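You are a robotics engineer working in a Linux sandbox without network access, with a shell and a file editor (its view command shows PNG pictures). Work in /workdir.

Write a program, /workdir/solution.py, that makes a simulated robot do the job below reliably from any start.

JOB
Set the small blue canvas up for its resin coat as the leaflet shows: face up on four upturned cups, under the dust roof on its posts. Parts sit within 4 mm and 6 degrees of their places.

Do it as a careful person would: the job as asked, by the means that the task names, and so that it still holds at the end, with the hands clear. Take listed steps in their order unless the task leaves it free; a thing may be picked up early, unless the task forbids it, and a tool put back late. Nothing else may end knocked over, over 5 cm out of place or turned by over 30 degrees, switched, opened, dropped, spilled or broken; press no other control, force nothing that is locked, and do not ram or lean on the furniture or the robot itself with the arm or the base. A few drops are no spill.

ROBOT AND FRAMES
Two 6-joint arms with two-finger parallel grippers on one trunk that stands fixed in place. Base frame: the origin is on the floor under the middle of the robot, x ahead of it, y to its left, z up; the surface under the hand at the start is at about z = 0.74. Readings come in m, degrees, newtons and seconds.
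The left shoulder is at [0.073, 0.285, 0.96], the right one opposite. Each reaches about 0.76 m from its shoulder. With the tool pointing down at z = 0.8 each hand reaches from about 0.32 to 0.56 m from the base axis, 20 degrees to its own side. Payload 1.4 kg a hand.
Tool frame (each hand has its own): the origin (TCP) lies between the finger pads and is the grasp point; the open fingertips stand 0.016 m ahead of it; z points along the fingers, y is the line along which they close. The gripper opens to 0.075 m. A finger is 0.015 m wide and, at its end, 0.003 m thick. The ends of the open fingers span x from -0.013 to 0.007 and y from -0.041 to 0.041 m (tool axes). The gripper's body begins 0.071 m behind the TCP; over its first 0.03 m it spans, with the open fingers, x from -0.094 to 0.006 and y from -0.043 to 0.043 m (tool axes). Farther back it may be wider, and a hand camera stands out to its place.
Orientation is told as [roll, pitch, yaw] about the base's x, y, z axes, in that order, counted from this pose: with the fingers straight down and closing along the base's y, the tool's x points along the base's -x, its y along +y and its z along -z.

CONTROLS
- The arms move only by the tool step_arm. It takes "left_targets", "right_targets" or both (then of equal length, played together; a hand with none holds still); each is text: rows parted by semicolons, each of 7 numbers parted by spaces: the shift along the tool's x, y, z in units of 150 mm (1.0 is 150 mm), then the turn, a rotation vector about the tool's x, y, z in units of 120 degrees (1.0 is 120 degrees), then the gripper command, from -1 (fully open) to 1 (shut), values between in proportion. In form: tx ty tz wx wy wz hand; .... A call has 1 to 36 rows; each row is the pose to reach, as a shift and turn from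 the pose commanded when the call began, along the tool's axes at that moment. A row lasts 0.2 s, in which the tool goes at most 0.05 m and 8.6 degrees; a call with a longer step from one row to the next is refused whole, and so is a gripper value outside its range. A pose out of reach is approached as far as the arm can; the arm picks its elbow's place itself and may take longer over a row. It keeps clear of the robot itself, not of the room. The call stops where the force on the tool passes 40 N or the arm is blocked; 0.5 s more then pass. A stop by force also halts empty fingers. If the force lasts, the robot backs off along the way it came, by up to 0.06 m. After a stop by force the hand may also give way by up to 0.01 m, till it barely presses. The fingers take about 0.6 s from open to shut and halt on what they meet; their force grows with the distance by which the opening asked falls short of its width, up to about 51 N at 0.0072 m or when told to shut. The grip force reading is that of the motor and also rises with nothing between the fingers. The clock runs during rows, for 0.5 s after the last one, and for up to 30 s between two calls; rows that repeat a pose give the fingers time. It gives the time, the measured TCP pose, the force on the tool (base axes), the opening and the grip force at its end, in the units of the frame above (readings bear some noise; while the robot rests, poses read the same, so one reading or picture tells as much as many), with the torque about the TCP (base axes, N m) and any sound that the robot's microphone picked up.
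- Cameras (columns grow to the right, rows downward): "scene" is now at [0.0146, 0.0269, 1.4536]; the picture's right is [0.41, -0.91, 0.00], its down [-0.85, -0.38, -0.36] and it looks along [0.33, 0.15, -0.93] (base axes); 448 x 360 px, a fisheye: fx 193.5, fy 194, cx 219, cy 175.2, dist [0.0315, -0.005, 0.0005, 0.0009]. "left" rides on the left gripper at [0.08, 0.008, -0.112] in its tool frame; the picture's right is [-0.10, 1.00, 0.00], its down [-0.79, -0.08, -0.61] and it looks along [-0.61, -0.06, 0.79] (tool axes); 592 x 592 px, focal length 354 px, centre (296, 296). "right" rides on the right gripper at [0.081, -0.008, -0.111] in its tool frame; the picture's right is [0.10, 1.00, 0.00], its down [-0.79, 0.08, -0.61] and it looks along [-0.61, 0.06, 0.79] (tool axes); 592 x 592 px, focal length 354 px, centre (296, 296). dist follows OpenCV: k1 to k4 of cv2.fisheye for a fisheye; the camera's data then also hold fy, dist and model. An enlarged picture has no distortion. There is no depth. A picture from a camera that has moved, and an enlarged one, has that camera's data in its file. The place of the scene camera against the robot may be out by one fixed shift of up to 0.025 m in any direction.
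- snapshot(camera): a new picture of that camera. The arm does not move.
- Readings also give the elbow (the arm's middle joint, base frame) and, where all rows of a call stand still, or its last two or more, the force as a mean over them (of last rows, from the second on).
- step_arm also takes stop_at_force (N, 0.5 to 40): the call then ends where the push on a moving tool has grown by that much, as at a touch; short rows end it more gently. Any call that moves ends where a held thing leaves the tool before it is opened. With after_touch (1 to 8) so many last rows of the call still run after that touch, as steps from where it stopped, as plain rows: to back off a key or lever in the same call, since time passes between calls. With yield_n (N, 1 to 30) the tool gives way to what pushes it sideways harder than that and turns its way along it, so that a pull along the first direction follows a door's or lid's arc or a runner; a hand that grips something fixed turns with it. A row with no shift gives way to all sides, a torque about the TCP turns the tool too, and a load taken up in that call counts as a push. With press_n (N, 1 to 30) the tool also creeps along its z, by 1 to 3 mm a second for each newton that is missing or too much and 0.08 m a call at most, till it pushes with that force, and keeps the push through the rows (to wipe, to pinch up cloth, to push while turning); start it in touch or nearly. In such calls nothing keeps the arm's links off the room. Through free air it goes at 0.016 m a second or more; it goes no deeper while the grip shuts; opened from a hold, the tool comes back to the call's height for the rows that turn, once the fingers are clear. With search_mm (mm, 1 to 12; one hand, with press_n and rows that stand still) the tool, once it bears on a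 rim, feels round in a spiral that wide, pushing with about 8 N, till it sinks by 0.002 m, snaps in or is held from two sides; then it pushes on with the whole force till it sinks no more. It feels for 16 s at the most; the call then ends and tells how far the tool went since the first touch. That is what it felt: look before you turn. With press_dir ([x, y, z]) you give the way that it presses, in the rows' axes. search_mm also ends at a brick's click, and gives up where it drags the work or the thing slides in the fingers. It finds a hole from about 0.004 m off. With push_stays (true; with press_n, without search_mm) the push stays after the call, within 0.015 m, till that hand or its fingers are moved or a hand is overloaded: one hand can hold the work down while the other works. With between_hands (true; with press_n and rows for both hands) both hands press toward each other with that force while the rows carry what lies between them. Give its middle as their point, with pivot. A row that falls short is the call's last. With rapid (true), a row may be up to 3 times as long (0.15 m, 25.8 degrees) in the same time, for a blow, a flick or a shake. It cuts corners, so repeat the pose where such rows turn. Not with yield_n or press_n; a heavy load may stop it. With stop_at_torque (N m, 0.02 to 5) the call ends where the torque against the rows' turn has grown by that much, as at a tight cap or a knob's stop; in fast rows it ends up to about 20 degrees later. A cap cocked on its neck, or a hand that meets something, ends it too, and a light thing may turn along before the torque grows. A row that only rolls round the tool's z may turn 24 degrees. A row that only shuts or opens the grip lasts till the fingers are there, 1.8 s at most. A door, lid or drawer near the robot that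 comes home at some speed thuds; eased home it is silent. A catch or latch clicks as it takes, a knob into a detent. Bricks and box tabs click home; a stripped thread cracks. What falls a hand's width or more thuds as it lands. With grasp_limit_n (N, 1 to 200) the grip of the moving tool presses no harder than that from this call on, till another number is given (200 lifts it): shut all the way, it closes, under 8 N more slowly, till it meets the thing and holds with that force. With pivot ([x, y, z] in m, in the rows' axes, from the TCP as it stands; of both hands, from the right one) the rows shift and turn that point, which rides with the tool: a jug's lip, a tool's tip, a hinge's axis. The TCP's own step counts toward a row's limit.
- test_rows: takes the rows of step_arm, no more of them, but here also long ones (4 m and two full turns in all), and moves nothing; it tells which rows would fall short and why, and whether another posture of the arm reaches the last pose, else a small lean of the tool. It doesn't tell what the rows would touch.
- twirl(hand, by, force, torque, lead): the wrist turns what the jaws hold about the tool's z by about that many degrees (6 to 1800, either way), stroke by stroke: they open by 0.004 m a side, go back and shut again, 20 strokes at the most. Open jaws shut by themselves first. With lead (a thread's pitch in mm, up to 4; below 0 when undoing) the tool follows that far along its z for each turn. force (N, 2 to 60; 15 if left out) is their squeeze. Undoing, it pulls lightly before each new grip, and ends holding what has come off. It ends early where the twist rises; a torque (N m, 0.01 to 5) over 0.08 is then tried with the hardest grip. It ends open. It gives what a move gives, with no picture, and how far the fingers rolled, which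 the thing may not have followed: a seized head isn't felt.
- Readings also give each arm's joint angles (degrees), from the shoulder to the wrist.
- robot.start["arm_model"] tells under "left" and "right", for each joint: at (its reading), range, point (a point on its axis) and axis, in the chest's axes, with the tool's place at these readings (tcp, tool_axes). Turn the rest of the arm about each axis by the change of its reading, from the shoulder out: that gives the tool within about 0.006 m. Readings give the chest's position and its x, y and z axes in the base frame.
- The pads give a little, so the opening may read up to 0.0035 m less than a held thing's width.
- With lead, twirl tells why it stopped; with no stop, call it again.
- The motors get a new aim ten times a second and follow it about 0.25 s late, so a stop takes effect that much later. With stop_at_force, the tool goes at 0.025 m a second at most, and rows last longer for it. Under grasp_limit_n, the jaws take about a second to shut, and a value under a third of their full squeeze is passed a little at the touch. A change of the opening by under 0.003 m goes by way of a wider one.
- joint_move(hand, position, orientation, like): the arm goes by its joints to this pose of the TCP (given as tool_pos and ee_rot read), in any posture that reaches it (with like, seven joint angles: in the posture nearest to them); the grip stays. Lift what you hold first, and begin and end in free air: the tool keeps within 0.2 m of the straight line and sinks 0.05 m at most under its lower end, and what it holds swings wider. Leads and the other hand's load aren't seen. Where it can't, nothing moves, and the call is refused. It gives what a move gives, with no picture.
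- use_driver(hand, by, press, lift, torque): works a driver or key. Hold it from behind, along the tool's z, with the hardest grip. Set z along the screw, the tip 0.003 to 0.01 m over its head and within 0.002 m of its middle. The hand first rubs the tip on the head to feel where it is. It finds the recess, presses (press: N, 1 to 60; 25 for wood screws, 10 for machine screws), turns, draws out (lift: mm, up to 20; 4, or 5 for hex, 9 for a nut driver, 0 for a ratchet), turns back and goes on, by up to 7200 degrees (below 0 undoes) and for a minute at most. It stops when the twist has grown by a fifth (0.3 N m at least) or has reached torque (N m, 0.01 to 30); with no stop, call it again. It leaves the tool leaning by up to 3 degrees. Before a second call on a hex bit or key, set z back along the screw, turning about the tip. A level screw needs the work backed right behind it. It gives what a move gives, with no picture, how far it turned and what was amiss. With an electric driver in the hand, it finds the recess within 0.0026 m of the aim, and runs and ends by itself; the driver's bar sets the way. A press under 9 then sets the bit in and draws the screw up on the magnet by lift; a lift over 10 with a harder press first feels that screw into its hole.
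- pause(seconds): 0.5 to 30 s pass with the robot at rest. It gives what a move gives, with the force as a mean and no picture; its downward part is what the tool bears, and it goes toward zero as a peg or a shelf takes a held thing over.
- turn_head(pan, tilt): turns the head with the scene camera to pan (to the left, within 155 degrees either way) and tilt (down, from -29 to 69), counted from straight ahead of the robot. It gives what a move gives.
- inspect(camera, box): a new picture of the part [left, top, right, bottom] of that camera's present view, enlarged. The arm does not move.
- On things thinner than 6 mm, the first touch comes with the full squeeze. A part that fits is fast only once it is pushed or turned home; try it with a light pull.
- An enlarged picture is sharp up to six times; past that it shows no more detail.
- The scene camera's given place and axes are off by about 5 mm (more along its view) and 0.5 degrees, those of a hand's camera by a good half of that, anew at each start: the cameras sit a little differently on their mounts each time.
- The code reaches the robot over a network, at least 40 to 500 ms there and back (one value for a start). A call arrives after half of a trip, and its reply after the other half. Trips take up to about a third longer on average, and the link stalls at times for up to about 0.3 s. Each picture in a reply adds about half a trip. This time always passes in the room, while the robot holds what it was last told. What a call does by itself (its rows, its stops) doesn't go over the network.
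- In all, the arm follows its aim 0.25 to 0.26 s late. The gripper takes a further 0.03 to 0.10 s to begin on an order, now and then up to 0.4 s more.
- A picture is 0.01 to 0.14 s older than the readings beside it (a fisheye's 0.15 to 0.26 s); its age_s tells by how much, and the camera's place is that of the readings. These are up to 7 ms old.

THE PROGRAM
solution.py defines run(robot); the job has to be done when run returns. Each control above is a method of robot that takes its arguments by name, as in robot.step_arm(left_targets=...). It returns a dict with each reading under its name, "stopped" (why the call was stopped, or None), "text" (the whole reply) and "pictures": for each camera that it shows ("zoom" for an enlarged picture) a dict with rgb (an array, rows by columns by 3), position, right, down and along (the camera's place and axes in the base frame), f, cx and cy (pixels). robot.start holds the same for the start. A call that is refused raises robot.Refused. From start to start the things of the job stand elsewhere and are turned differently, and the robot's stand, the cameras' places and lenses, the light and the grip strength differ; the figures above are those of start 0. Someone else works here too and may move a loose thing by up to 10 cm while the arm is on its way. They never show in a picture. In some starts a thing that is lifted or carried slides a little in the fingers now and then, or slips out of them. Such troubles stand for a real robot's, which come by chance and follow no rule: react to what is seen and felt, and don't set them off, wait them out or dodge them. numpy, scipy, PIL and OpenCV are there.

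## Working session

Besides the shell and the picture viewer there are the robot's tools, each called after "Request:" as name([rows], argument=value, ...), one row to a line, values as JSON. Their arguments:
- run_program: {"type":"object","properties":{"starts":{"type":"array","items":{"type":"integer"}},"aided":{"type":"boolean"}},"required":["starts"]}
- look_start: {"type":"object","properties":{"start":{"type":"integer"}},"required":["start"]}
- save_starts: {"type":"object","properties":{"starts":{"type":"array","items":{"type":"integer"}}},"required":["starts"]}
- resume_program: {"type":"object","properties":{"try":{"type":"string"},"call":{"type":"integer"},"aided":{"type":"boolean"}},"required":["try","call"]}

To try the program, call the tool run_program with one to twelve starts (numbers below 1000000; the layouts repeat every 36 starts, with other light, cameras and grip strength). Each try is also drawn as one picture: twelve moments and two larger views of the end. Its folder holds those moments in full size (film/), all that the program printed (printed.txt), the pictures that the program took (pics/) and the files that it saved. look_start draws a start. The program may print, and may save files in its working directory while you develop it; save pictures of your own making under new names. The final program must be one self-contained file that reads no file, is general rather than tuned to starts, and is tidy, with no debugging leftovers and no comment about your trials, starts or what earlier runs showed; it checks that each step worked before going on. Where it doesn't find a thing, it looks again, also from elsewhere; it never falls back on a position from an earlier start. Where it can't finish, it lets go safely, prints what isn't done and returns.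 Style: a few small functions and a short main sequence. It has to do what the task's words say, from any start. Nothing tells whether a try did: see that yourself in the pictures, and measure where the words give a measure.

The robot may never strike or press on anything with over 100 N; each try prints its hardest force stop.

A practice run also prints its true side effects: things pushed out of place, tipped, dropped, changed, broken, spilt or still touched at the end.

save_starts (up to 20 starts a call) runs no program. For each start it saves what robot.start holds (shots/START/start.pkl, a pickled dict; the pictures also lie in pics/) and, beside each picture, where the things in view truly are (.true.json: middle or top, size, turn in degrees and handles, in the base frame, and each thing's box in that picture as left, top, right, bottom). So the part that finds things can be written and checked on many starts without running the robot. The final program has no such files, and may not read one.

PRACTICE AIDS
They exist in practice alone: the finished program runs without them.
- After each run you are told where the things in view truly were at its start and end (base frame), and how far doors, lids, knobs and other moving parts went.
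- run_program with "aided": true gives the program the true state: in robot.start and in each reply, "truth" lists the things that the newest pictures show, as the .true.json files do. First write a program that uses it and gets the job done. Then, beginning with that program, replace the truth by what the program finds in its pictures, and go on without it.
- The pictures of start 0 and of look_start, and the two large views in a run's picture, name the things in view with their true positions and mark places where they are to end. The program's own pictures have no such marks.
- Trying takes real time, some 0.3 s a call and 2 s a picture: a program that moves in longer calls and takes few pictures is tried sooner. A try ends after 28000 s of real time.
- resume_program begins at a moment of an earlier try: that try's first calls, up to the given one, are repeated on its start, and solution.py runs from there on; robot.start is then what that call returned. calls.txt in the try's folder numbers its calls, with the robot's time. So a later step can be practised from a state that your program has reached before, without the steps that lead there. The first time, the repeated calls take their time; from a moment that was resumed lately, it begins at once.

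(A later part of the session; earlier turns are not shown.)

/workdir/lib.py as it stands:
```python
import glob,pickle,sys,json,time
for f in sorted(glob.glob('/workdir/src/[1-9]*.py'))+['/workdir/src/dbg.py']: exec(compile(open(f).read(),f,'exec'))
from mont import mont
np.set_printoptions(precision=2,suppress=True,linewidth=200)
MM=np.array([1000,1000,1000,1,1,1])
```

```bash
cd /workdir && cp solution.py solution_049.py && sed -n 520,1000p solution.py
```

```text
            (elbow, np.array([[0, 0, 0, .05]] + [[x, 0, .06, .035] for x in (.06, .11, .16, .2)])),
            (shoulder, np.array([[0, 0, z, .036] for z in (.1, .15, .2)]))]
    return (np.concatenate([apply(at, balls[:, :3]) for at, balls in sets], -2),
            np.concatenate([balls[:, 3] for _, balls in sets]))


def line(start, end, count):
    """That many poses on the straight way from start to end, the end included."""
    move = to_vector(inv(start) @ end)
    return np.array([start @ from_vector(move * (i + 1) / count) for i in range(count)])


# ---------------------------------------------------------------- moving an arm

# A fading shake of the joints' aims, about as wide as their friction, lets them settle.
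SHAKE = np.array([.7, 1.8, -1.8, 1.3, .95, .95])
ROOM = [solid(1, 1.5, 0, TABLE, at=shift(1.1)), solid(.14, .41, 0, .84), rod(.06, 0, 1.6)]
# The space round the robot's body that its controller keeps the arms out of.
BODY = [solid(.168, .44, 0, .868)] + [rod(.06, 0, .973, (.06, .3 * side)) for side in SIDES.values()]


def camera_pose(picture):
    u, _, v = np.linalg.svd(np.array([picture["right"], picture["down"], picture["along"]]).T)
    return pose(picture["position"], u @ v)


class Arm:
    """One arm. Its poses are true ones, in the frame in which the head camera maps the table."""

    def __init__(self, bench, side):
        self.bench, self.side = bench, side
        self.error = np.zeros(9)  # the joints' offsets and the shoulder's shift
        self.local = pose()  # what the last look adds to these errors, near where it was taken
        self.aim = self.joints()  # the joint angles last ordered
        self.aim_sure = self.calibrated = False
        self.opening = FULL_OPEN
        self.held = None  # the part in the fingers
        self.source = None  # the tool's pose where that was picked up
        self.taken = self.hold = None  # its pose in the tool's frame, as picked up and as last seen
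        self.lens = bench.now["pictures"][side]
        mount = inv(self.reading()) @ camera_pose(self.lens)
        fingers = Fit(View(self.lens, mount), lambda _: finger_edges(self.width()), pose(), [.004] * 3 + [.05] * 3)
        self.mount = inv(fingers.at) @ mount if fingers.share > .5 else mount
        self.rest = np.array([75 * SIDES[side], -2, 100, 74, 0, 0])

    def reading(self):
        axes = Rotation.from_euler("xyz", self.bench.now[self.side + "_ee_rot"], degrees=True).as_matrix()
        return pose(self.bench.now[self.side + "_tool_pos"], axes) @ DOWN

    def width(self):
        return self.bench.now[self.side + "_grip_width"]

    def joints(self):
        return joint_angles(self.side, self.reading())

    def frames(self, q):
        base = self.local @ pose(self.error[6:])
        return [base @ at for at in links(self.side, q + self.error[:6])]

    def tool(self):
        return self.frames(self.joints())[-1]

    def aimed(self):
        return self.frames(self.aim)[-1]

    def lead(self):
        """The move by which the aim is ahead of the tool, as under a load."""
        return self.aimed() @ inv(self.tool())

    def sag(self):
        """The shift from the aim down to a loaded tool."""
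        return shift(z=-1.3 * max((self.aimed() - self.tool())[2, 3], 0) * bool(self.held))

    def solve(self, tool):
        return joint_angles(self.side, inv(self.local @ pose(self.error[6:])) @ tool) - self.error[:6]

    def learn(self, sightings):
        """Fits the arm's errors to pairs of joint readings and true tool poses."""
        def misfit(error):
            gaps = [to_vector(inv(true) @ pose(error[6:]) @ links(self.side, q + error[:6])[-1])
                    / ([.0017] * 3 + [.3] * 3) for q, true in sightings]
            return np.concatenate(gaps + [error / [.5, .7, .7, 3, 2.5, 5, .02, .02, .005]])
        self.error = least_squares(misfit, self.error, x_scale=[1] * 6 + [.005] * 3, loss="soft_l1", f_scale=2).x

    def slack(self, q):
        """Degrees left to the nearest joint limit, or their like left to the robot's body."""
        true = q + self.error[:6] - np.clip(self.error[:6], -3, 3)
        joints = np.minimum(np.minimum(q, true) - LIMITS[0], LIMITS[1] - np.maximum(q, true)).min(-1)
        centres, radii = arm_balls(links(self.side, q), FULL_OPEN)
        return np.minimum(joints, 1000 * ((distance(centres, BODY) - radii).min(-1) - .004))

    def check_reach(self, q):
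        if self.slack(q) < -3.5:
            raise Trouble(f"the {self.side} arm cannot reach there")

    def clearance(self, q, solids, opening, berth=0):
        """The arm's least distance from some solids, with a wider berth for all but the fingers."""
        centres, radii = arm_balls(self.frames(q), opening)
        return (distance(centres, solids) - radii - berth * (radii > .01)).min(-1)

    def obstacles(self, *but):
        other = self.bench.arms["left" if self.side == "right" else "right"]
        centres, radii = arm_balls(other.frames(other.joints()), FULL_OPEN)
        low, high = (centres - radii[:, None]).min(0), (centres + radii[:, None]).max(0)
        return (ROOM + [(pose((low + high) / 2), (high - low) / 2, 0)]
                + [s for part in self.bench.parts if part not in (self.held, *but) for s in part.solids()])

    def strain(self, tools, opening, part, margin=1):
        """How awkward each tool pose is: near a joint's limit, near an obstacle, the wrist bent."""
        q = self.solve(tools)
        possible = np.all((q > LIMITS[0] - 5) & (q < LIMITS[1] + 5), -1)
        q, strain = q[possible], np.full(possible.shape, 1e3)
        tight = np.maximum(0, 1 - self.slack(q) / (14 * margin))
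        room = self.clearance(q, self.obstacles(part), opening, .016 * (margin - .5))
        near = np.maximum(0, 1 - room / (.012 * margin))
        straight = np.maximum(0, 80 - q[:, 2]) / 20
        strain[possible] = 10 * tight ** 2 + 10 * near ** 2 + straight ** 2 + norm(q[:, 4:] / [70, 110], axis=1) ** 2
        return strain

    def play(self, path, openings=None, **options):
        """Sends a list of joint angles as rows of tool poses."""
        openings = np.broadcast_to(self.opening if openings is None else openings, len(path))
        for first in range(0, len(path), 36):
            back = inv(links(self.side, self.aim)[-1])
            chunk = slice(first, first + 36)
            rows = [np.r_[to_vector(back @ at) / ([.15] * 3 + [120] * 3), np.clip(1 - 2 * gap / FULL_OPEN, -1, 1)]
                    for at, gap in zip(links(self.side, np.array(path[chunk]))[-1], openings[chunk])]
            text = "; ".join(" ".join(f"{value:.6f}" for value in row) for row in rows)
            reply = self.bench.call("step_arm", **{self.side + "_targets": text}, **options)
            self.aim, self.opening = path[chunk][-1], openings[chunk][-1]
            if self.held:
                self.held.at = self.tool() @ self.hold
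            if reply["stopped"] or "out of reach" in reply["text"]:
                self.aim, self.aim_sure = self.joints(), False
                raise Trouble(f"the {self.side} arm stopped: {reply['stopped'] or 'out of reach'}")

    def jump(self, q):
        """Goes by the robot's own joint move, after which the aim is known exactly."""
        at = links(self.side, q)[-1]
        angles = Rotation.from_matrix((at @ DOWN)[:3, :3]).as_euler("xyz", degrees=True)
        reply = self.bench.call("joint_move", hand=self.side, position=at[:3, 3].tolist(),
                                orientation=angles.tolist())
        self.aim_sure = not reply["stopped"] and abs(self.joints() - q).max() < 5
        self.aim = q if self.aim_sure else self.joints()

    def glide(self, target, pace=.008, settle=14, opening=None):
        """Moves the tool straight to a pose, or through poses, by pace a row, and lets it settle."""
        poses = target
        if np.ndim(target) == 2:
            start = self.aimed()
            move = to_vector(inv(start) @ target)
            poses = line(start, target, int(max(norm(move[:3]) / pace, norm(move[3:]) / 3)) + 1)
        path = self.solve(poses)
        self.check_reach(path[-1])
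        fade = np.r_[np.full(len(path), .8), np.linspace(1, 0, settle)] * bool(settle)
        path = np.vstack([path] + [path[-1]] * settle)
        if opening is not None:
            opening = np.pad(np.broadcast_to(opening, len(poses)), (0, settle), "edge")
        self.play(path + np.outer(fade * (-1) ** np.arange(len(path)), SHAKE), opening)
        if settle and norm((self.aimed() - self.tool())[:3, 3]) > (.05 if self.held else .03):
            raise Trouble(f"the {self.side} hand has met something")

    def step(self, way, pace=.003, settle=16):
        self.glide(shift(*way) @ self.aimed(), pace, settle)

    def route(self, goal):
        """A bowed way in joint space that keeps the arm and its load clear of everything."""
        self.check_reach(goal)
        t = np.linspace(0, 1, 25)[:, None]
        straight, bows = self.aim + (goal - self.aim) * t, np.sin(np.pi * t * [1, 2, 3])
        solids, rng = self.obstacles(), np.random.default_rng(0)
        least_slack = np.minimum(1, (self.slack(straight[[0, -1]]) + 20 * np.c_[t, 1 - t]).min(1))
        if self.held:
            load, sag = apply(self.hold, self.held.shell()), self.sag()

        def costs(paths):
            frames = self.frames(paths)
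            centres, radii = arm_balls(frames, self.width())
            room = (distance(centres, solids) - radii).min(-1)
            tipping = 0
            if self.held:
                room = np.minimum(room, distance(apply(sag @ frames[-1], load), solids).min(-1))
                tipping = (1 - (frames[-1] @ self.hold)[..., 2, 2]).mean(-1)
            way = np.pad(np.cumsum(norm(np.diff(frames[-1][..., :3, 3], axis=-2), axis=-1), -1), ((0, 0), (1, 0)))
            wanted = np.minimum(.03, np.minimum(room[:, :1] + .4 * way, room[:, -1:] + .4 * (way[:, -1:] - way)))
            short = np.maximum(wanted - room, 0)
            over = np.maximum(least_slack - self.slack(paths), 0)
            return (way[:, -1] + norm(np.diff(paths, axis=-2), axis=-1).sum(-1) / 400 + 3 * tipping
                    + 30 * short.max(-1) + 60 * short.mean(-1) + .4 * over.max(-1)), short.max(-1)

        best, spread = np.zeros((3, 6)), np.outer([1, .5, .35], [6, 16, 16, 16, 6, 6])
        for attempt in range(30):
            tries = np.concatenate([[best], best + rng.standard_normal((50, 3, 6)) * spread * rng.random((50, 1, 1))])
            cost, short = costs(straight + bows @ tries)
            best, spread = tries[cost.argmin()], spread * .93
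            if attempt >= 5 and short[cost.argmin()] < .004:
                break
        if short[cost.argmin()] > .022:
            raise Trouble(f"the {self.side} arm finds no clear way")
        return straight + bows @ best

    def travel(self, goal, opening=None):
        """Goes through free air to a tool pose or to joint angles, starting and ending gently."""
        self.local = pose()
        if not self.aim_sure:
            self.jump(self.joints())
        path = self.route(self.solve(inv(self.sag()) @ goal) if goal.ndim == 2 else goal)
        tools = links(self.side, path)[-1]
        moves = np.array([to_vector(step) for step in inv(tools[:-1]) @ tools[1:]])
        effort = np.r_[0, np.cumsum(np.max([norm(moves[:, :3], axis=1) / .04, norm(moves[:, 3:], axis=1) / 7.5,
                                            abs(np.diff(path, axis=0)).max(1) / 10], 0) + 1e-6)]
        count = int(effort[-1]) + 4
        speed = np.minimum(np.minimum(np.arange(count), np.arange(count)[::-1]) + 1, 4)
        marks = np.cumsum(speed) / speed.sum() * effort[-1]
        self.play(np.array([np.interp(marks, effort, joint) for joint in path.T]).T, opening)

    def park(self):
        if abs(self.aim - self.rest).max() > 3:
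            self.travel(self.rest)

    def grip(self, opening, force=200, rows=4):
        self.play([self.aim] * rows, opening, grasp_limit_n=force)

    def look(self, points=None):
        """A picture from the hand, enlarged round these points if any are given, with the hand itself masked."""
        tool, bench = self.tool(), self.bench
        if points is None:
            picture = bench.call("snapshot", camera=self.side)["pictures"][self.side]
        else:
            picture = bench.enlarge(self.side, View(self.lens, tool @ self.mount).pixels(points))
        view = View(picture, tool @ self.mount)
        for block, side in itertools.product(HAND_MASK, (1, -1)):
            view.cover(apply(tool, (np.array(block) / 1000 + [0, self.width() / 2, 0]) * [1, side, 1]))
        return view

    def register(self, part, metres=.004, degrees=.5, needed=True, points=None):
        """Looks at a mapped part and sets the hand's pose, which may be out by that much, right by it."""
        view = self.look(points)
        spread = about(inv(part.at) @ pose(view.at[:3, 3]), [metres, metres, .6 * metres] + [degrees] * 3)
        fit = part.fit(view, part.at, spread, self.bench.parts)
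        if fit.share > .5:
            self.local, spread = part.at @ inv(fit.at) @ self.local, fit.spread
        elif needed:
            raise Trouble(f"the {part.name} is not where it was")
        view.at = self.tool() @ self.mount
        return view, spread

    def calibrate(self):
        """Looks at the tray from several sides to learn how the true pose differs from the readings."""
        tray, sightings, self.error = self.bench.the("tray"), [], np.zeros(9)
        around, tilt, roll = np.random.default_rng(0).uniform([-120, -20, -25], [120, 30, 25], (600, 3)).T
        choices = self.solve(pose(tray.at[:3, 3]) @ turn("z", around) @ turn("y", -tilt) @ turn("x", roll)
                             @ DOWN @ pose(-apply(self.mount, [0, -.07, .29])))
        choices = choices[(self.slack(choices) > 15) & (self.clearance(choices, self.obstacles(), FULL_OPEN) > .07)]
        if len(choices) < 4:  # the tray is out of this arm's reach
            return
        novelty = -abs(choices[:, 4:]).sum(1)
        for _ in range(4):
            q = choices[novelty.argmax()]
            novelty = np.minimum(novelty if sightings else np.inf, norm((choices - q) * [1, 1, 1, 1, 1, .5], axis=1))
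            self.travel(q)
            self.register(tray, *((.008, 2) if sightings else (.016, 4)))
            sightings.append((self.joints(), self.tool()))
            self.learn(sightings)
        self.park()
        if apart(self.bench.refit(tray).at, tray.at) > .002:
            raise Trouble("the tray has been moved")
        self.calibrated = True


# ---------------------------------------------------------------- the table as the head camera sees it

NEARBY, ON_TABLE, ROUGHLY = np.outer([1, 3, 8], [.002, .002, 0, 0, 0, 1])
ASKEW, LEANING = [.006, .006, .002, 4, 4, 4], [.001, .001, 0, 2.5, 2.5, 0]
GRID = np.stack(np.meshgrid(np.arange(.17, .8, .008), np.arange(-.8, .56, .008), TABLE), -1)[:, :, 0]
STANDING = {"canvas": shift(z=BLOCK_TOP), "post": shift(z=FLOOR)}
TOPS = {"tray": FLOOR, "canvas": CANVAS_THICK, "roof": SKIRT + .002}
COVERS = {"cup": ["roof", "canvas"], "canvas": ["roof"], "post": ["roof"]}
FALLEN = {"cup": [shift(-.02, 0, .0255) @ turn("y", 98), shift(z=CUP_HEIGHT) @ DOWN],
          "post": [shift(-.06, 0, .008) @ turn("y", 90)]}


class Bench:
    """The robot, its latest readings and a map of the parts."""

    def __init__(self, robot):
        self.robot, self.now, self.parts = robot, robot.start, []
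        self.knocks = 0  # stops by force so far
        self.arms = {side: Arm(self, side) for side in SIDES}
        self.fisheye = self.head = None  # the head camera's lens and pose

    def call(self, control, **arguments):
        try:
            reply = getattr(self.robot, control)(**arguments)
        except self.robot.Refused as refusal:
            raise Trouble(f"{control} was refused: {refusal}") from None
        if "left_tool_pos" in reply:
            self.now = reply
        self.knocks += "force" in (reply["stopped"] or "")
        return reply

    def all(self, name):
        return [part for part in self.parts if part.name == name]

    def the(self, name):
        return self.all(name)[0]

    def carrier(self, part):
        return next((arm for arm in self.arms.values() if arm.held is part), None)

    def base(self, part):
        """The tray or the holder, if the part has been stood in it, else the part itself."""
        if part.name in ("cup", "canvas", "post", "roof") and lean(part.at) < 20 and not self.carrier(part):
            for base in self.all("tray") + self.all("holder") * (part.name == "post"):
                if distance([*part.at[:2, 3], TABLE + FLOOR], base.solids()) < 0:
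                    return base
        return part

    def slots(self):
        return [self.the("holder").at @ shift(*slot, FLOOR) for slot in SLOTS]

    def face(self, pan, tilt):
        self.call("turn_head", pan=pan, tilt=tilt)
        self.call("pause", seconds=1)
        self.fisheye = self.call("snapshot", camera="scene")["pictures"]["scene"]
        self.head = camera_pose(self.fisheye)

    def enlarge(self, camera, pixels):
        size = np.array(self.robot.start["pictures"][camera]["rgb"].shape[1::-1])
        low, high = np.clip(pixels.min(0), 0, size), np.clip(pixels.max(0), 0, size)
        half = np.minimum(np.maximum((high - low) * .55 + 4, size[1] / 11), size / 2)
        middle = np.clip((low + high) / 2, half, size - half)
        box = np.r_[middle - half, middle + half].astype(int).tolist()
        return self.call("inspect", camera=camera, box=box)["pictures"]["zoom"]

    def picture(self, points):
        lens, local = self.fisheye, apply(inv(self.head), points)
        radius = norm(local[:, :2], axis=1, keepdims=True)
        angle = np.arctan2(radius, local[:, 2:])
        bent = angle * (1 + sum(k * angle ** (2 * i + 2) for i, k in enumerate(lens["dist"])))
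        return self.enlarge("scene", [lens["cx"], lens["cy"]] + local[:, :2] / radius * bent * [lens["f"], lens["fy"]])

    def view(self, picture):
        view = View(picture, self.head)
        for arm in self.arms.values():
            centres, radii = arm_balls(arm.frames(arm.joints()), arm.width())
            rim = ring(1, 0, ANY, gap=.3)[:, :3] @ self.head[:3, :3].T
            for centre, radius in zip(centres, radii):
                view.cover(centre + rim * (1.15 * radius + .003))
        return view

    def look(self, points):
        """An enlarged picture of these points from the head, with the arms masked."""
        return self.view(self.picture(points))

    def overview(self):
        """The whole table with the arms out of the way, joined from enlarged pictures."""
        for arm in self.arms.values():
            arm.park()
        whole = {"rgb": np.zeros((560, 1240, 3), np.uint8), "f": 540, "cx": 620, "cy": 280}
        for y in (-.62, .38, .05, -.28):
            tile = self.picture([(x, y + d, TABLE) for x in (.2, .8) for d in (-.2, .2)])
            scale = whole["f"] / tile["f"]
            place = [whole[c] - .5 - scale * (tile[c] - .5) for c in ("cx", "cy")]
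            cv2.warpAffine(np.ascontiguousarray(tile["rgb"], np.uint8), np.c_[np.eye(2) * scale, place], (1240, 560),
                           whole["rgb"], borderMode=cv2.BORDER_TRANSPARENT)
        return self.view(whole)

    def fit(self, view, part, guess, spread=ON_TABLE):
        """Fits a part near a guess; the spread is along the table's axes, about its foot or, lying, its middle."""
        middle = pose(part.corners(pose()).mean(0) * (lean(guess) > 20), guess[:3, :3].T)
        return part.fit(view, guess, about(middle, spread), self.parts)

    def refit(self, part, guess=None, spread=ON_TABLE):
        """Fits a part near where it is expected, in an enlarged picture."""
        guess = part.at if guess is None else guess
        room = np.vstack([part.corners(shift(*corner * spread[0]) @ guess) for corner in CORNERS])
        return self.fit(self.look(room), part, guess, spread)

    def seek(self, view, part, stance=pose(), turns=None, places=GRID):
        """The likeliest poses of a part anywhere on the table, the best first."""
        turns = turn("z", np.arange(0, part.period or 1, 6.) if turns is None else turns)
        guesses = candidates(view, part.edges_at(stance), part.warmth, places, turns @ stance, 10)
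        return sorted((self.fit(view, part, at) for at in guesses), key=lambda fit: -fit.count * fit.share)

    def add(self, name, at):
        part = Part(name, at)
        fit = self.refit(part)
        part.at, part.lost = fit.at, fit.share < .45
        self.parts.append(part)
        return part

    def survey(self, pan, tilt):
        """Maps all parts, after setting the head camera's pose right by the tray, which lies level."""
        self.face(pan, tilt)
        self.parts = []
        view, tray = self.overview(), Part("tray")
        seen = self.refit(tray, self.seek(view, tray)[0].at, [.015, .015, .015, .5, .5, 2]).at
        level = shift(*seen[:2, 3], TABLE) @ turn("z", yaw(seen))
        self.head = view.at = level @ inv(seen) @ self.head
        self.add("tray", level)
        canvas = self.add("canvas", self.seek(view, Part("canvas"), STANDING["canvas"])[0].at)
        canvas.painting = face_of(self.look(canvas.corners()), canvas.at, 70)
        self.add("roof", self.seek(view, Part("roof"))[0].at)
        holder = Part("holder", self.seek(view, Part("full holder"))[0].at)
        self.parts += [holder, Part("block", canvas.at @ inv(STANDING["canvas"]))]
        self.parts += [Part("post", slot) for slot in sorted(self.slots(), key=lambda slot: apart(slot, pose()))]
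        self.settle_on(holder, [self.refit(holder)], .5)
        for fit in self.seek(view, Part("cup"))[:4]:
            self.add("cup", fit.at)
        leaflets = self.seek(view, Part("leaflet"), turns=np.arange(-114, -62, 4))
        self.parts.append(Part("leaflet", leaflets[0].at))
        for part in self.parts:
            part.last_view = view

    def ground(self, points, part):
        """Those points set down on the table or on the other flat parts that lie on it."""
        points = points * [1, 1, 0] + [0, 0, TABLE]
        for base, top in [(self.the(name), top) for name, top in TOPS.items() if name != part.name]:
            over = distance(points * [1, 1, 0] + [0, 0, base.at[2, 3] + top / 2], base.solids()) < 0
            points[..., 2] = np.where(over, base.at[2, 3] + top, points[..., 2])
        return points

    def resting(self, part, at):
        """That pose set level: as high as the part's place if it is near that, else no lower than it first stood."""
        place = part.home if part.place is None else self.the("tray").at @ part.place
        height = place[2, 3] if apart(at, place) < .06 else max(part.home[2, 3], self.ground(at[:3, 3], part)[2])
        return shift(*at[:2, 3], height) @ turn("z", yaw(at))

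    def guesses(self, view, part):
        """Where in a view, apart from others of its kind, a part may stand or have fallen, each with its spread."""
        for other in self.all(part.name):
            if other is not part and not other.lost:
                view.cover(np.vstack([other.corners(shift(*corner * .003) @ other.at) for corner in CORNERS]))
        places = self.ground(GRID, part) if part.name in FALLEN else GRID
        upright = self.seek(view, part, STANDING.get(part.name, pose()), places=places)[:2]
        found = [(self.resting(part, fit.at), ON_TABLE) for fit in upright]
        view.cover(self.the("leaflet").corners()[:8])
        for stance in FALLEN.get(part.name, []):
            found += [(fit.at, ASKEW) for fit in self.seek(view, part, stance, np.arange(0, 360, 8), places)[:2]]
        return found

    def settle_on(self, part, fits, enough):
        """Takes the best of some fits as a part's pose, if it is good enough; what stands in it goes along."""
        best = max(fits, key=Fit.merit, default=None)
        part.touched = part.lost = best is None or best.share < enough
        if not part.lost:
            turned = yaw(inv(part.at) @ best.at)
            at = best.at @ turn("z", wrap(turned, part.period or 360) - turned)
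            for rider in [other for other in self.parts if other is not part and self.base(other) is part]:
                rider.at = at @ inv(part.at) @ rider.at
                rider.touched |= part.name == "holder"
            part.at = at
        return not part.lost

    def relocate(self, view, part):
        """Looks for a part round where it was and, unless it is plainly there, all over the table."""
        if part.name == "post" and self.base(part).name == "holder":  # it can lean in its loose hole
            slot = min(self.slots(), key=lambda slot: apart(slot, part.at))
            if self.settle_on(part, [self.refit(part, slot, LEANING)], .6):
                return
        if lean(part.at) < 45:
            part.at = self.resting(part, part.at)
        near = max((self.refit(part, spread=spread) for spread in (ON_TABLE, ROUGHLY)), key=Fit.merit)
        self.settle_on(part, [near], .5)
        if not self.seated(part, .02 if part.period else .005) and near.share < .8:
            far = [self.refit(part, *guess) for guess in self.guesses(view.changed_since(part.last_view), part)]
            self.settle_on(part, [near] + [fit for fit in far if fit.share > near.share + .2], .6)

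    def update(self):
        """Looks at every part again, more closely at the canvas and at what was touched or seems to have moved."""
        view = self.overview()
        for part in self.parts:
            if part.name not in ("block", "leaflet") and not self.carrier(part):
                fit = self.fit(view, part, part.at, NEARBY)
                still = fit.hidden or (fit.share > .5 and apart(fit.at, part.at) < .002 and part.name != "canvas")
                if part.touched or part.lost or not (still or (self.seated(part, .01) and self.cover(part))):
                    self.relocate(view, part)
                part.last_view = part.last_view if part.lost else view

    def scout(self, part):
```

```bash
cd /workdir && sed -n 1000,1290p solution.py
```

```text
    def scout(self, part):
        """Looks for a part that the head does not see, with the hands' cameras from above."""
        for arm, swing in itertools.product(self.arms.values(), (-30, 30)):
            arm.travel(np.r_[swing, arm.rest[1:]], FULL_OPEN)
            view = arm.look()
            arm.park()
            if self.settle_on(part, [self.fit(view, part, *guess) for guess in self.guesses(view, part)], .8):
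                return
        raise Trouble(f"the {part.name} is not to be found")

    def goal(self, part):
        return self.the("tray").at @ part.stop

    def cover(self, part):
        """The topmost part in the tray that lies over this one's place."""
        covers = [self.the(name) for name in COVERS.get(part.name, []) if not self.carrier(self.the(name))]
        return next((cover for cover in covers if apart(cover.at, self.the("tray").at) < .12), None)

    def seated(self, part, tolerance):
        """Whether a part lies level at its place, to so many metres and as many degrees as millimetres."""
        if part.place is None or part.lost or self.carrier(part):
            return False
        off = inv(self.the("tray").at @ part.place) @ part.at
        return lean(off) < 5 and max(norm(off[:3, 3]), abs(wrap(yaw(off), part.period or 1)) / 1000) < tolerance


# ---------------------------------------------------------------- picking up

# name: heights of the pinch, opening on the way, grip force, width when held, lift that frees it
GRIPS = {"cup": ([.033], .07, 10, .044, .025), "post": ([.075, .087, .099], .036, 60, .012, .045),
         "roof": ([.042], .06, 60, .028, .06), "canvas": ([], FULL_OPEN, 20, CANVAS_THICK, .045)}
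APPROACH = .07  # the length of the straight way to a pinch
OUTSIDE = shift(z=-.034)  # from a finger under the canvas to one clear of it
SHORT = .009  # laid this far short of its place, the canvas's far edge comes down on the cups' flat tops
TOO_HARD = 60  # a strain at which a hand would meet a joint's limit or another part


def ways(bench, way, *what):
    """How each calibrated arm would do something, the least strain first."""
    arms = [arm for arm in bench.arms.values() if arm.calibrated]
    options = [(strain, arm, *how) for arm in arms for strain, *how in [way(arm, *what)]]
    return sorted(options + [(TOO_HARD,)], key=lambda option: option[0])


def least_strain(bench, way, *what):
    return ways(bench, way, *what)[0][0]


def easiest(bench, way, part):
    """The arm that does something with the least strain, and how it does it."""
    _, *how = ways(bench, way, part)[0]
    if not how:
        raise Trouble(f"no arm gets at the {part.name}")
    return how


TILTS, AROUND = np.r_[-10:85:5, 90:350:10], np.arange(-180, 180, 9)


def pinches(part):
    """Tool poses on a round part, by kind (height and tilt) and by side, and how unhandy each kind is."""
    tilts = TILTS if lean(part.at) > 20 else TILTS[TILTS < 70]
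    heights, tilts = np.array(list(itertools.product(GRIPS[part.name][0], tilts))).T
    grasps = np.array([shift(z=height) @ turn("z", AROUND) @ turn("y", -tilt) @ DOWN @ inv(PINCH)
                       for height, tilt in zip(heights, tilts)])
    return grasps, np.minimum(wrap(tilts) ** 2 / 900, 4) + 20 * heights


def reaching(arm, part, at, grasps):
    """The strain of each grasp on a part at that pose: coming, holding and lifting, with its foot in sight."""
    _, opening, _, _, lift = GRIPS[part.name]
    sight = np.linspace(apply(at, [0, 0, .02]), (at @ grasps @ arm.mount)[..., :3, 3], 24)[2:12]
    screens = arm.obstacles(part, arm.bench.the("tray"), arm.bench.the("holder"))
    hidden = np.clip(1.5 - distance(sight, screens).min(0) / .008, 0, 1.5)
    below = inv(grasps @ arm.mount) @ [0, 0, -.026, 1]
    unseen = np.maximum(np.degrees(np.arctan2(-below[..., 1], below[..., 2])) - 35, 0) * (lean(at) < 20)
    tools = [shift(z=lift) @ at @ grasps] + [at @ grasps @ shift(z=-back) for back in np.linspace(0, APPROACH, 4)]
    return arm.strain(np.array(tools), opening, part).max(0) + 6 * hidden ** 2 + .7 * unseen ** 2


def top_pinch(arm, part, *ends):
    """The easiest pinch that takes a part to its goal, or between two poses: its strain and the tool's pose on it."""
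    grasps, unhandy = pinches(part)
    here, there = (reaching(arm, part, at, grasps) for at in ends or (part.at, arm.bench.goal(part)))
    alike = wrap(AROUND[:, None] - AROUND, part.period or 1) == 0
    strain = here + np.where(alike, there[:, None], np.inf).min(2) + unhandy[:, None]
    return strain.min(), grasps[np.unravel_index(strain.argmin(), strain.shape)]


def next_socket(bench, post):
    """A post's own socket or, if that is easier, a free one in which it can change hands."""
    def strain(place):
        stops = [post.at, tray @ place] + [tray @ post.place] * (place is not post.place)
        return sum(least_strain(bench, top_pinch, post, *ends) for ends in zip(stops, stops[1:]))
    tray = bench.the("tray").at
    free = [other.place for other in bench.all("post") if not bench.seated(other, .02)]
    return min(free, key=strain) if strain(post.place) > 4 else post.place


def free_spots(bench, part):
    """Where a part can be laid: where it is, where it stood, and the roomiest spots amid the others."""
    others = [other for other in bench.parts if other is not part]
    homes = np.array([other.home[:2, 3] for other in others])
    grid = GRID[np.all((GRID[..., :2] > homes.min(0) + .03) & (GRID[..., :2] < homes.max(0) - .03), -1)]
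    room = distance(grid + [0, 0, .01], [s for other in others for s in other.solids()])
    spots = [part.corners().mean(0), part.home[:3, 3]]
    while room.max() > part.corners(pose())[:, 2].mean() + .02:
        spots.append(grid[room.argmax()])
        room[norm(grid - spots[-1], axis=1) < .08] = 0
    return spots


def half_way(arm, part):
    """For a fallen part, the easiest way to lay it so that it can be stood up: strain, grasp, the tool's last pose."""
    grasps, _ = pinches(part)
    here, there = (reaching(arm, part, at, grasps) for at in (part.at, arm.bench.goal(part)))
    options = []
    for spot, heading in itertools.product(free_spots(arm.bench, part), range(0, 360, 15)):
        rest = shift(*spot[:2], TABLE + .002) @ turn("z", heading) @ FALLEN[part.name][0]
        level = grasps[:, AROUND % 180 == 0]
        laid = reaching(arm, part, rest, level)
        first, second = (strain.min(1) + laid.min(1) for strain in (here, there))
        kind = first.argmin()
        options.append((np.hypot(first.min(), second.min()), grasps[kind, here[kind].argmin()],
                        rest @ level[kind, laid[kind].argmin()]))
    return min(options, key=lambda option: option[0])


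def take(arm, part, hold):
    """Shuts the fingers on a part and lifts it free."""
    _, _, force, width, lift = GRIPS[part.name]
    arm.grip(0, force, 8)
    if abs(arm.width() - width) > .006:
        raise Trouble(f"the fingers missed the {part.name}")
    arm.held, arm.source, arm.taken, arm.hold = part, arm.tool(), hold, hold
    arm.step((0, 0, lift), settle=2)


def pinch(arm, part, grasp):
    """Comes down on a part, looking twice on the way, and takes it."""
    mark = arm.bench.base(part) if part.name == "post" else part
    arm.travel(part.at @ grasp @ shift(z=-APPROACH), GRIPS[part.name][1])
    arm.register(mark, .006)
    arm.glide(part.at @ grasp @ shift(z=-.03), settle=8)
    arm.register(mark, .002)
    arm.glide(part.at @ grasp)
    hold = inv(arm.tool()) @ part.at
    take(arm, part, shift(y=-(hold @ grasp @ PINCH)[1, 3]) @ hold)  # the fingers centre it


def pick_from_above(bench, part):
    arm, grasp = easiest(bench, top_pinch, part)
    pinch(arm, part, grasp)


def tipping(at, pitch):
    """Openings, and the canvas's poses as if held, as a pitched hand shuts on its edge and so tips it up."""
    def hinge(x, degrees):
        return shift(x) @ turn("y", degrees) @ shift(-x)
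    pivot = .05 if at[2, 3] < TABLE + .04 else CANVAS_HALF  # the block's far edge, or its own on the cups
    rows = np.arange(20)
    tipped = np.interp(rows, [0, 12, 19], [-3.7, min(pitch, 8), pitch])
    askew = np.radians(pitch - tipped)
    snug = (CANVAS_THICK + .02 * np.sin(askew)) / np.cos(askew) - .005
    openings = snug + (FULL_OPEN - snug) * np.maximum(1 - rows / 12, 0)
    raised = np.array([shift(z=max(opening - CANVAS_THICK, 0) / 2) for opening in openings])
    return openings, at @ hinge(pivot, tipped) @ hinge(-CANVAS_HALF, pitch - tipped) @ raised


def edge_ways(arm, at, grasps, short=0):
    """For each pinch on the canvas lying there, or that far short of it: its strain, the best side and pitch."""
    ways = [(at @ turn("z", side) @ shift(-short), pitch) for side in range(0, 360, 90) for pitch in range(6, 30, 2)]
    strain, canvas = [], arm.bench.the("canvas")
    for way in ways:
        under, shut = tipping(*way)[1][[0, -1], None] @ grasps
        tools = np.array([under @ OUTSIDE, under, shut])
        strain.append(arm.strain(tools, FULL_OPEN, canvas, .5).max(0) + (way[1] / 13) ** 3)
    return np.min(strain, 0), [ways[i] for i in np.argmin(strain, 0)]


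def edge_pinch(arm, canvas):
    """The easiest pinch on the canvas's edge: its strain, the tool's pose on the canvas, the side and pitch."""
    slants, rolls = np.array(list(itertools.product(range(-40, 41, 5), (90, -90)))).T
    grasps = (shift(.012 - CANVAS_HALF, 0, CANVAS_THICK / 2) @ turn("z", slants) @ turn("y", 90)
              @ turn("z", rolls) @ inv(PINCH))
    here, ways = edge_ways(arm, canvas.at, grasps)
    strain = here + edge_ways(arm, arm.bench.goal(canvas), grasps, SHORT)[0] + (slants / 25) ** 2
    return strain.min(), grasps[strain.argmin()], ways[strain.argmin()]


def pick_by_edge(bench, canvas):
    """Slips a finger under the canvas and pinches its edge, with the hand as flat as the arm allows."""
    arm, grasp, way = easiest(bench, edge_pinch, canvas)
    openings, poses = tipping(*way)
    tools = poses @ grasp
    arm.travel(shift(z=.025) @ tools[0] @ OUTSIDE, FULL_OPEN)
    fit = bench.refit(canvas, spread=NEARBY / 2)
    if not fit.hidden and (fit.share < .45 or apart(fit.at, canvas.at) > .003):
        raise Trouble("the canvas is not where it was")
    arm.glide(tools[0] @ OUTSIDE, settle=12)
    lead = arm.lead()
    arm.glide(lead @ tools[0], .005, 10)
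    arm.glide(lead @ tools, settle=4, opening=openings)
    take(arm, canvas, inv(grasp))


# ---------------------------------------------------------------- putting in place

SLIDE = np.array([.002, .001, .003, 1, 2.5, 1])  # how a held part may lie off, in the tool's axes
SKEW = np.array([.005, 0, .005, .7, 4, .7])  # the same for the canvas, as the head sees it
INWARD = [.0017, .0017, .003, 0]  # a post's aim on each try; a foot that meets the rim slides outward


def fit_held(arm, views, hold, spread):
    """Fits the held part in one view after the other."""
    at, tray, fit = arm.tool() @ hold, arm.bench.the("tray"), None
    spread = about(inv(hold) @ PINCH, spread)
    for view in views:
        fit = arm.held.fit(view, at, np.c_[spread, about(inv(at) @ tray.at, 1) @ view.doubt], arm.bench.parts, fit)
        at, spread = fit.at, fit.spread
    return fit


def find_held(arm, views, spread):
    """Fits the held part as it lay in the fingers or, if that fits better, slid and swung about the pinch."""
    best = fit_held(arm, views, arm.taken, spread)
    if best.share - best.stray / 300 < .82:
        swings, slides = np.array(list(itertools.product(range(-60, 61, 15), (0, -.008, -.016)))).T
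        holds = PINCH @ turn("y", swings) @ inv(PINCH) @ arm.taken @ [shift(z=slide) for slide in slides]
        fits = [best] + [fit_held(arm, views, hold, spread * [2, 1, 2, 1, 3, 1]) for hold in holds]
        best = fits[np.argmax([fit.merit() - fit.stray / 300 for fit in fits] - np.r_[0, .08 + abs(swings) / 1000])]
    if best.share < .45:
        raise Trouble(f"the {arm.held.name} is not to be seen in the fingers")
    return best


def from_head(arm):
    """The head's view of the held part and its place, set right by the tray."""
    bench, tray = arm.bench, arm.bench.the("tray")
    view = bench.look(np.vstack([arm.held.corners(), apply(bench.goal(arm.held), np.c_[CORNERS * .03, [0] * 4])]))
    seen = bench.fit(view, tray, tray.at, NEARBY)
    if seen.share > .45:
        view.at = tray.at @ inv(seen.at) @ view.at
    elif not seen.hidden:
        raise Trouble("the tray is not where it was")
    return view


def feel(arm):
    """Looks how the held part lies in the fingers and over the tray."""
    part, bench, tray = arm.held, arm.bench, arm.bench.the("tray")
    hand, doubt = arm.register(tray, needed=part.name == "post")
    head = from_head(arm)
    views = {"canvas": [head], "roof": [hand]}.get(part.name, [hand, head])
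    head.doubt = doubt * (len(views) > 1)
    if part.name == "post":  # its width, enlarged, tells how far off its foot is
        mouth = apply(bench.goal(part), np.c_[CORNERS * .012, [SOCKET_DEPTH] * 4])
        shaft = apply(arm.tool() @ arm.hold, [(0, 0, -.004), (0, 0, .055)])
        close, _ = arm.register(tray, .001, .1, False, np.vstack([mouth, shaft]))
        hand.at, views = close.at, [close] + views
    part.at = find_held(arm, views, SKEW if part.name == "canvas" else SLIDE).at
    if part.name == "roof":  # the head sees more of it; the wrist gives a little under its weight
        fit = bench.fit(head, part, shift(z=-.002) @ part.at, [.005, .005, 0, .7, .7, 4])
        part.at = fit.at if fit.share > .45 else part.at
    arm.hold = inv(arm.tool()) @ part.at


def hover(arm, target):
    arm.travel(target @ inv(arm.hold))
    arm.step((0, 0, 0), settle=10)
    feel(arm)


def bring(arm, part, height):
    """Carries a part over its place, turned the way that is easiest as it lies in the fingers."""
    turns = turn("z", np.arange(0, 360, part.period or 6))
    strain = reaching(arm, part, arm.bench.goal(part), turns @ inv(arm.hold))
    part.stop = part.stop @ turns[strain.argmin()]
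    hover(arm, shift(z=height + .018) @ arm.bench.goal(part))


def align(arm, target, tolerance):
    """Brings the held part to the target by sight; returns what is left of its offset."""
    part = arm.held
    for gains in [(1, 1)] + [(.8, .5)] * 6:
        way = to_vector(inv(part.at) @ target)
        if norm(way[3:]) > 10 or norm(way[:2]) > .025:
            raise Trouble(f"the {part.name} has slid in the fingers")
        arm.glide(part.at @ from_vector(way * np.repeat(gains, 3)) @ inv(part.at) @ arm.aimed(), .004, 16)
        feel(arm)
        miss = (part.at - target)[:3, 3]
```

```bash
cd /workdir && sed -n 1290,1560p solution.py
```

```text
        miss = (part.at - target)[:3, 3]
        if norm(miss[:2]) < tolerance and abs(miss[2]) < .004 and norm(to_vector(inv(part.at) @ target)[3:]) < 3:
            break
    if norm(miss[:2]) > 3 * tolerance:
        raise Trouble(f"the {part.name} does not come over its place")
    return miss


def withdraw(arm, way):
    """Shifts the tool that way, as far as the arm reaches."""
    poses = line(arm.aimed(), shift(*way) @ arm.aimed(), 10)
    poses = poses[np.minimum.accumulate(arm.slack(arm.solve(poses))) > -3]
    if len(poses):
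        arm.glide(poses, settle=2)


def release(arm, opening):
    arm.held = None
    arm.grip(opening)
    withdraw(arm, -.05 * arm.tool()[:3, 2])


def put_down(arm, tool):
    """Lowers the held part until the tool has that pose, and lets go."""
    arm.travel(shift(z=.05) @ tool)
    arm.glide(tool, .004)
    release(arm, GRIPS[arm.held.name][1])


def turn_round(bench, part):
    arm, grasp, tool = easiest(bench, half_way, part)
    pinch(arm, part, grasp)
    put_down(arm, tool)


def set_down(arm, part):
    """Sets a cup on its pad or, in two stages because of its skirt, the roof on the posts."""
    heights, drop = ([SKIRT + .012, .009], .002) if part.name == "roof" else ([.012], 0)
    bring(arm, part, heights[0])
    for height in heights:
        miss = align(arm, shift(z=height) @ arm.bench.goal(part), .002)
    arm.step((0, 0, drop - heights[-1]) - .7 * miss, .002, 8)
    release(arm, GRIPS[part.name][1])


def plant(arm, post):
    """Lowers a post into its socket, at first by little, to see that it has not met the rim."""
    bring(arm, post, SOCKET_DEPTH + .007)
    mouth = shift(z=SOCKET_DEPTH) @ arm.bench.goal(post)
    miss = align(arm, shift(z=.007) @ mouth, .0012)
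    inward = np.cross((0, 0, 1), arm.frames(arm.aim)[0][:3, 1]) * INWARD[(post.tries - 1) % len(INWARD)]
    for aside in (inward - .6 * miss, -.5 * inward, 0 * inward, 0 * inward):
        sunk = (mouth - post.at)[2, 3]
        depth, pace, play = (SOCKET_DEPTH, .002, .008) if sunk > .0035 else (.007, .001, .003)
        if apart(post.at, mouth) > play or sunk > SOCKET_DEPTH - .004:
            break
        arm.step((*aside[:2], sunk - depth), pace, 8)
        arm.register(arm.bench.the("tray"), .002, needed=False)
        post.at = arm.tool() @ arm.hold
    if apart(post.at, mouth) > .008 or (mouth - post.at)[2, 3] < SOCKET_DEPTH / 2:
        raise Trouble("a post does not enter its socket")
    release(arm, GRIPS["post"][1])


def lay(arm, canvas):
    """Rests the canvas's far edge on the cups, a little short of its place, and lets the near edge down."""
    way = edge_ways(arm, arm.bench.goal(canvas), inv(arm.hold)[None], SHORT)[1][0]
    openings, poses = tipping(*way)
    hover(arm, shift(z=.037) @ poses[-1])
    align(arm, shift(z=.012) @ poses[-1], .002)
    tools, lead = poses[::-1] @ inv(arm.hold), arm.lead()
    arm.glide(lead @ tools[0], .002, 6)
    arm.held, canvas.at = None, way[0]
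    arm.glide(line(lead, pose(), len(tools)) @ tools, settle=10, opening=openings[::-1])
    withdraw(arm, arm.aimed()[:3, :3] @ OUTSIDE[:3, 3])


def edge_push(arm, canvas):
    """The easiest push of both fingertips on the edge that is farthest out: its strain, last pose and direction."""
    goal = arm.bench.goal(canvas)
    side = min(goal @ turn("z", np.arange(0, 360, 90)), key=lambda at: (inv(at) @ canvas.at)[0, 3])
    way = max(-apply(inv(side), canvas.corners())[:, 0].min() - CANVAS_HALF, 0) + .008
    finger = np.vstack([np.linspace(FINGER[i], FINGER[i + 1], 20) for i in (0, 3, 4)]) * [1, 0, 1]
    tilts, rolls = np.array([(tilt, 0) for tilt in range(30, 75, 5)] + [(tilt, 180) for tilt in range(-30, 60, 5)]).T
    ends = side @ turn("y", -tilts) @ DOWN @ turn("z", rolls)
    x, _, z = np.moveaxis(apply(inv(side) @ ends, finger), -1, 0)
    z -= z.min(1, keepdims=True)
    front = np.where(z < .012, x, -1)
    tips = apply(inv(side) @ ends, finger)[..., 2].min(1)
    ends[:, :3, 3] = apply(side, np.c_[-CANVAS_HALF - front.max(1), 0 * tips, .006 - tips])
    overhang = np.maximum(np.where(rolls, 5, 45) - tilts, 0)
    starts = shift(*-way * side[:3, 0]) @ ends
    strain = (arm.strain(np.array([shift(z=.035) @ starts, starts, ends]), FULL_OPEN, canvas, .7).max(0)
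              + (overhang / 20) ** 2)
    return strain.min(), ends[strain.argmin()], side[:3, 0], way


def nudge(bench, canvas):
    """Slides the canvas on the cups, watched from the head, until it is square and in place that way."""
    arm, end, along, way = easiest(bench, edge_push, canvas)
    start, goal = shift(*-way * along) @ end, bench.goal(canvas)
    arm.travel(shift(z=.035) @ start, FULL_OPEN)
    arm.register(bench.the("tray"), needed=False)
    arm.glide(start, .005, 8)
    way -= .005
    for _ in range(6):
        arm.step(way * along, .0015, 10)
        left = (end - arm.tool())[:3, 3] @ along
        guess = shift(*along * ((goal - canvas.at)[:3, 3] @ along - left + .001)) @ canvas.at
        fit = bench.refit(canvas, guess, 1.5 * NEARBY)
        way = min(left + .003, (goal - fit.at)[:3, 3] @ along - .0005)
        if way < .0007:
            break
    canvas.at = fit.at
    arm.step(-.008 * along, settle=0)
    withdraw(arm, (0, 0, .03))


# ---------------------------------------------------------------- the job

# The leaflet's steps. Kind of part: its places in the tray, their height, how to pick and to put it.
STEPS = {"cup": (PADS, FLOOR, pick_from_above, set_down),
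         "canvas": ([(0, 0)], FLOOR + CUP_HEIGHT, pick_by_edge, lay),
         "post": (SOCKETS, FLOOR, pick_from_above, plant),
         "roof": ([(0, 0)], FLOOR + POST_LENGTH - SKIRT, pick_from_above, set_down)}
TOLERANCE = {"cup": .0032, "canvas": .0022, "post": .005, "roof": .0027}
TRIES, KNOCKS = 10, 3  # it gives up after so many tries at one part, or stops by force in all


def plan(bench):
    """Gives each part its place, the farthest first, and lists the parts in their order."""
    def remoteness(at):
        return apart(at, links("right", np.zeros(6))[0])
    order = []
    for name, (spots, height, _, _) in STEPS.items():
        parts = sorted(bench.all(name), key=lambda part: remoteness(part.at), reverse=name == "cup")
        places = sorted((shift(*spot, height) for spot in spots), key=lambda at: -remoteness(bench.the("tray").at @ at))
        for part, place in zip(parts, places):
            part.place = part.stop = place
        order += parts
    return order


def back_off(arm):
    """Gets a hand clear after a trouble, with what it still holds; what it has lost is expected below."""
    part, bench = arm.held, arm.bench
    if part or abs(arm.aim - arm.rest).max() > 3:
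        bench.call("pause", seconds=1.5)
        if part and arm.width() > .005:
            return withdraw(arm, (0, 0, .035))
        if part:
            part.at = bench.resting(part, part.at)
        release(arm, max(arm.opening, min(arm.width() + .03, FULL_OPEN)))


def fallen(bench, part):
    return part.name in FALLEN and lean(part.at) > 45 and not bench.carrier(part)


def hemmed_in(bench, cup):
    """Whether a fallen cup, off its place, lies so close to others that no hand gets at it cleanly."""
    return fallen(bench, cup) and apart(cup.at, bench.goal(cup)) > .07 and all(
        reaching(arm, cup, cup.at, pinches(cup)[0]).min() > 12 for arm in bench.arms.values())


def needs_turning(bench, part):
    """Whether a fallen part is much easier to stand up once it has been laid otherwise."""
    return least_strain(bench, top_pinch, part) >= min(least_strain(bench, half_way, part) + 9, TOO_HARD)


def can_nudge(bench, canvas):
    return bench.seated(canvas, .045) and least_strain(bench, edge_push, canvas) < TOO_HARD / 2


def move(bench, part, aside):
    """One try at bringing a part to its place or nearer to it or, if it is to go aside, back to where it was."""
    tray, (_, _, pick, put) = bench.the("tray"), STEPS[part.name]
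    part.tries += 1
    for needed in (tray, bench.base(part), part):
        if needed.lost:
            bench.scout(needed)
        needed.touched = True
    if aside or not bench.carrier(part):
        part.stop = inv(tray.at) @ part.home if aside else part.place
    if fallen(bench, part) and part.name == "post":  # either end can be its foot
        part.at = min(part.at @ shift(z=POST_LENGTH) @ DOWN, part.at,
                      key=lambda at: least_strain(bench, top_pinch, part, at, bench.goal(part)))
    if fallen(bench, part) and needs_turning(bench, part):
        turn_round(bench, part)
    elif part.name == "canvas" and not aside and can_nudge(bench, part):
        nudge(bench, part)
    elif aside or not bench.seated(part, TOLERANCE[part.name]):
        if not bench.carrier(part):
            part.stop = next_socket(bench, part) if part.name == "post" else part.stop
            pick(bench, part)
        put(bench.carrier(part), part)
        part.at = bench.goal(part)


def undone(bench, order):
    """The parts that are not in place; one that was, or that has had many tries, may lie a little farther off."""
    for part in order:
        part.done = bench.seated(part, TOLERANCE[part.name] + .0009 * (part.done or part.tries > TRIES / 2))
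    return [part for part in order if not part.done]


def defer(bench, order):
    """Lets a cup that is hemmed in change turns and places with the next one."""
    due = [part for part in undone(bench, order) if part.name == "cup"]
    if len(due) > 1 and hemmed_in(bench, due[0]) and not hemmed_in(bench, due[1]):
        first, second = due[:2]
        i, j = order.index(first), order.index(second)
        order[i], order[j], first.place, second.place = second, first, second.place, first.place
        first.stop = first.place


def work(bench, order):
    """Moves the part in hand, else the first that is due or what covers it, and then looks at all again."""
    while due := undone(bench, order):
        part = next(filter(bench.carrier, order), bench.cover(due[0]) or due[0])
        if part.tries == TRIES or bench.knocks >= KNOCKS:
            return
        if not attempt(move, bench, part, part.name in COVERS.get(due[0].name, [])):
            for arm in bench.arms.values():
                attempt(back_off, arm)
        if not bench.carrier(part) or part.tries % 2 == 0:
            attempt(bench.update)
            defer(bench, order)


def attempt(action, *arguments):
    try:
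        action(*arguments)
    except Trouble as trouble:
        print("Trouble:", trouble)
        return False
    return True


def prepare(bench):
    """Maps the table, again with the head turned otherwise where a part is not seen, and calibrates the arms."""
    for pan, tilt in [(-10, 58), (-25, 52), (-8, 55)]:
        mapped = attempt(bench.survey, pan, tilt)
        if mapped and not any(part.lost for part in bench.parts):
            break
    if not mapped or bench.the("tray").lost:
        raise Trouble("the tray and the parts are not to be found")
    for arm, _ in itertools.product(bench.arms.values(), range(3)):
        if not (arm.calibrated or attempt(arm.calibrate)):
            attempt(bench.update)


def clear_hands(bench):
    for arm in bench.arms.values():
        if arm.held:
            attempt(put_down, arm, arm.source)
        attempt(arm.park)


def run(robot):
    bench, left = Bench(robot), list(STEPS)
    if attempt(prepare, bench):
        order = plan(bench)
        work(bench, order)
        left = [part.name for part in undone(bench, order)]
    clear_hands(bench)
    print("Not in place: " + ", ".join(left) if left else "The canvas lies on its cups under the roof.")
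```

```bash
cd /workdir && cat fin.py | head -40; for p in 043 044 049; do python3 fin.py $p; done; ls runs/049_start158 runs/049_start158/film
```

```text
"""fin.py PREFIX...: true and estimated final offsets"""
from lib import *
import os
for run in sorted(sum((glob.glob(f'runs/{p}*') for p in sys.argv[1:]),[])):
    run=os.path.basename(run); F=loadfits(run); d=F[max(F)]
    T=d['truth']; tr=[x for x in T if x['name']=='drip tray']
    if not tr: print(run,'no tray'); continue
    tr=tr[0]; fr=shift(*tr['centre'][:2],TABLE)@turn('z',tr['yaw']); tray=[a for nm,a,_ in d['parts'] if nm=='tray'][0]
    s=run
    for nm in ('canvas','roof'):
        t=[x for x in T if x['name'].split()[-1]==nm]
        e=d['at'] if d['name']==nm else [a for n,a,_ in d['parts'] if n==nm][0]
        if t: s+=f" {nm} true {((np.array(t[0]['centre'])-tr['centre'])[:2]*1000).round(1)} {wrap(t[0]['yaw']-tr['yaw'],90):.0f} est {((e-tray)[:2,3]*1000).round(1)} {wrap(yaw(e)-yaw(tray),90):.1f}"
    s+=' cups '+str([round(float(1000*norm(PADS-apply(inv(fr),x['centre'])[:2],axis=1).min()),1) for x in T if x['name']=='riser cup'])
    print(s)
print(tr)
043_start113 canvas true [0. 1.] 0 est [-0.5  0.8] -0.2 roof true [-1.  0.] 0 est [-0.7  0.1] 0.3 cups [0.5, 1.1, 1.2]
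043_start114 canvas true [0. 0.] 1 est [-0.4 -0.2] 0.6 roof true [0. 0.] 0 est [-0.   0.8] 0.1 cups [1.4, 1.0, 1.4]
043_start116 canvas true [1. 0.] 0 est [ 0.2 -0.1] 0.1 roof true [2. 1.] 0 est [1.8 0.5] -0.1 cups [1.5, 2.1, 1.3, 1.1]
043_start118 canvas true [ 0. -1.] 1 est [-0.5 -0.8] 0.8 roof true [3. 0.] 1 est [ 2.6 -0. ] 0.3 cups [1.8, 1.5]
043_start121 canvas true [-1.  0.] 0 est [-1.5  0.2] 0.1 roof true [ 0. -1.] 0 est [-0.8 -1. ] 0.2 cups [2.2, 1.0, 1.4]
043_start122 canvas true [-1. -1.] 0 est [-0.9 -1.6] 0.0 roof true [-1.  1.] 0 est [-0.   0.7] -0.2 cups [0.9, 1.1, 0.9]
043_start123 canvas true [-1.  0.] -1 est [-0.5  0.2] -0.3 roof true [1. 1.] 0 est [1.4 0.6] 0.2 cups [0.2, 1.4, 1.1]
043_start79 canvas true [2. 1.] 0 est [1.8 0.5] -0.1 roof true [0. 0.] 0 est [ 0.3 -0.8] 0.2 cups [2.1, 2.1, 0.2, 2.1]
{'name': 'drip tray', 'centre': [0.431, 0.092, 0.753], 'size': [0.25, 0.21, 0.026], 'yaw': -91.0, 'tilt': 0, 'foot_top_z': [0.74, 0.766]}
runs/049_start158:
calls.txt
film
film.png
pics
printed.txt
solution.py

runs/049_start158/film:
00_0s.png
01_36s.png
02_81s.png
03_109s.png
04_160s.png
05_222s.png
06_316s.png
07_440s.png
08_618s.png
09_726s.png
10_857s.png
11_981s.pngTraceback (most recent call last):
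  File "/workdir/fin.py", line 5, in <module>
    run=os.path.basename(run); F=loadfits(run); d=F[max(F)]
                                 ~~~~~~~~^^^^^
  File "/workdir/src/dbg.py", line 36, in loadfits
    with open(f'/workdir/runs/{run}/fits.pkl','rb') as f:
         ~~~~^^^^^^^^^^^^^^^^^^^^^^^^^^^^^^^^^^^^^^
FileNotFoundError: [Errno 2] No such file or directory: '/workdir/runs/044_start108/fits.pkl'
Traceback (most recent call last):
  File "/workdir/fin.py", line 5, in <module>
    run=os.path.basename(run); F=loadfits(run); d=F[max(F)]
                                 ~~~~~~~~^^^^^
  File "/workdir/src/dbg.py", line 36, in loadfits
    with open(f'/workdir/runs/{run}/fits.pkl','rb') as f:
         ~~~~^^^^^^^^^^^^^^^^^^^^^^^^^^^^^^^^^^^^^^
FileNotFoundError: [Errno 2] No such file or directory: '/workdir/runs/049_start153/fits.pkl'
```

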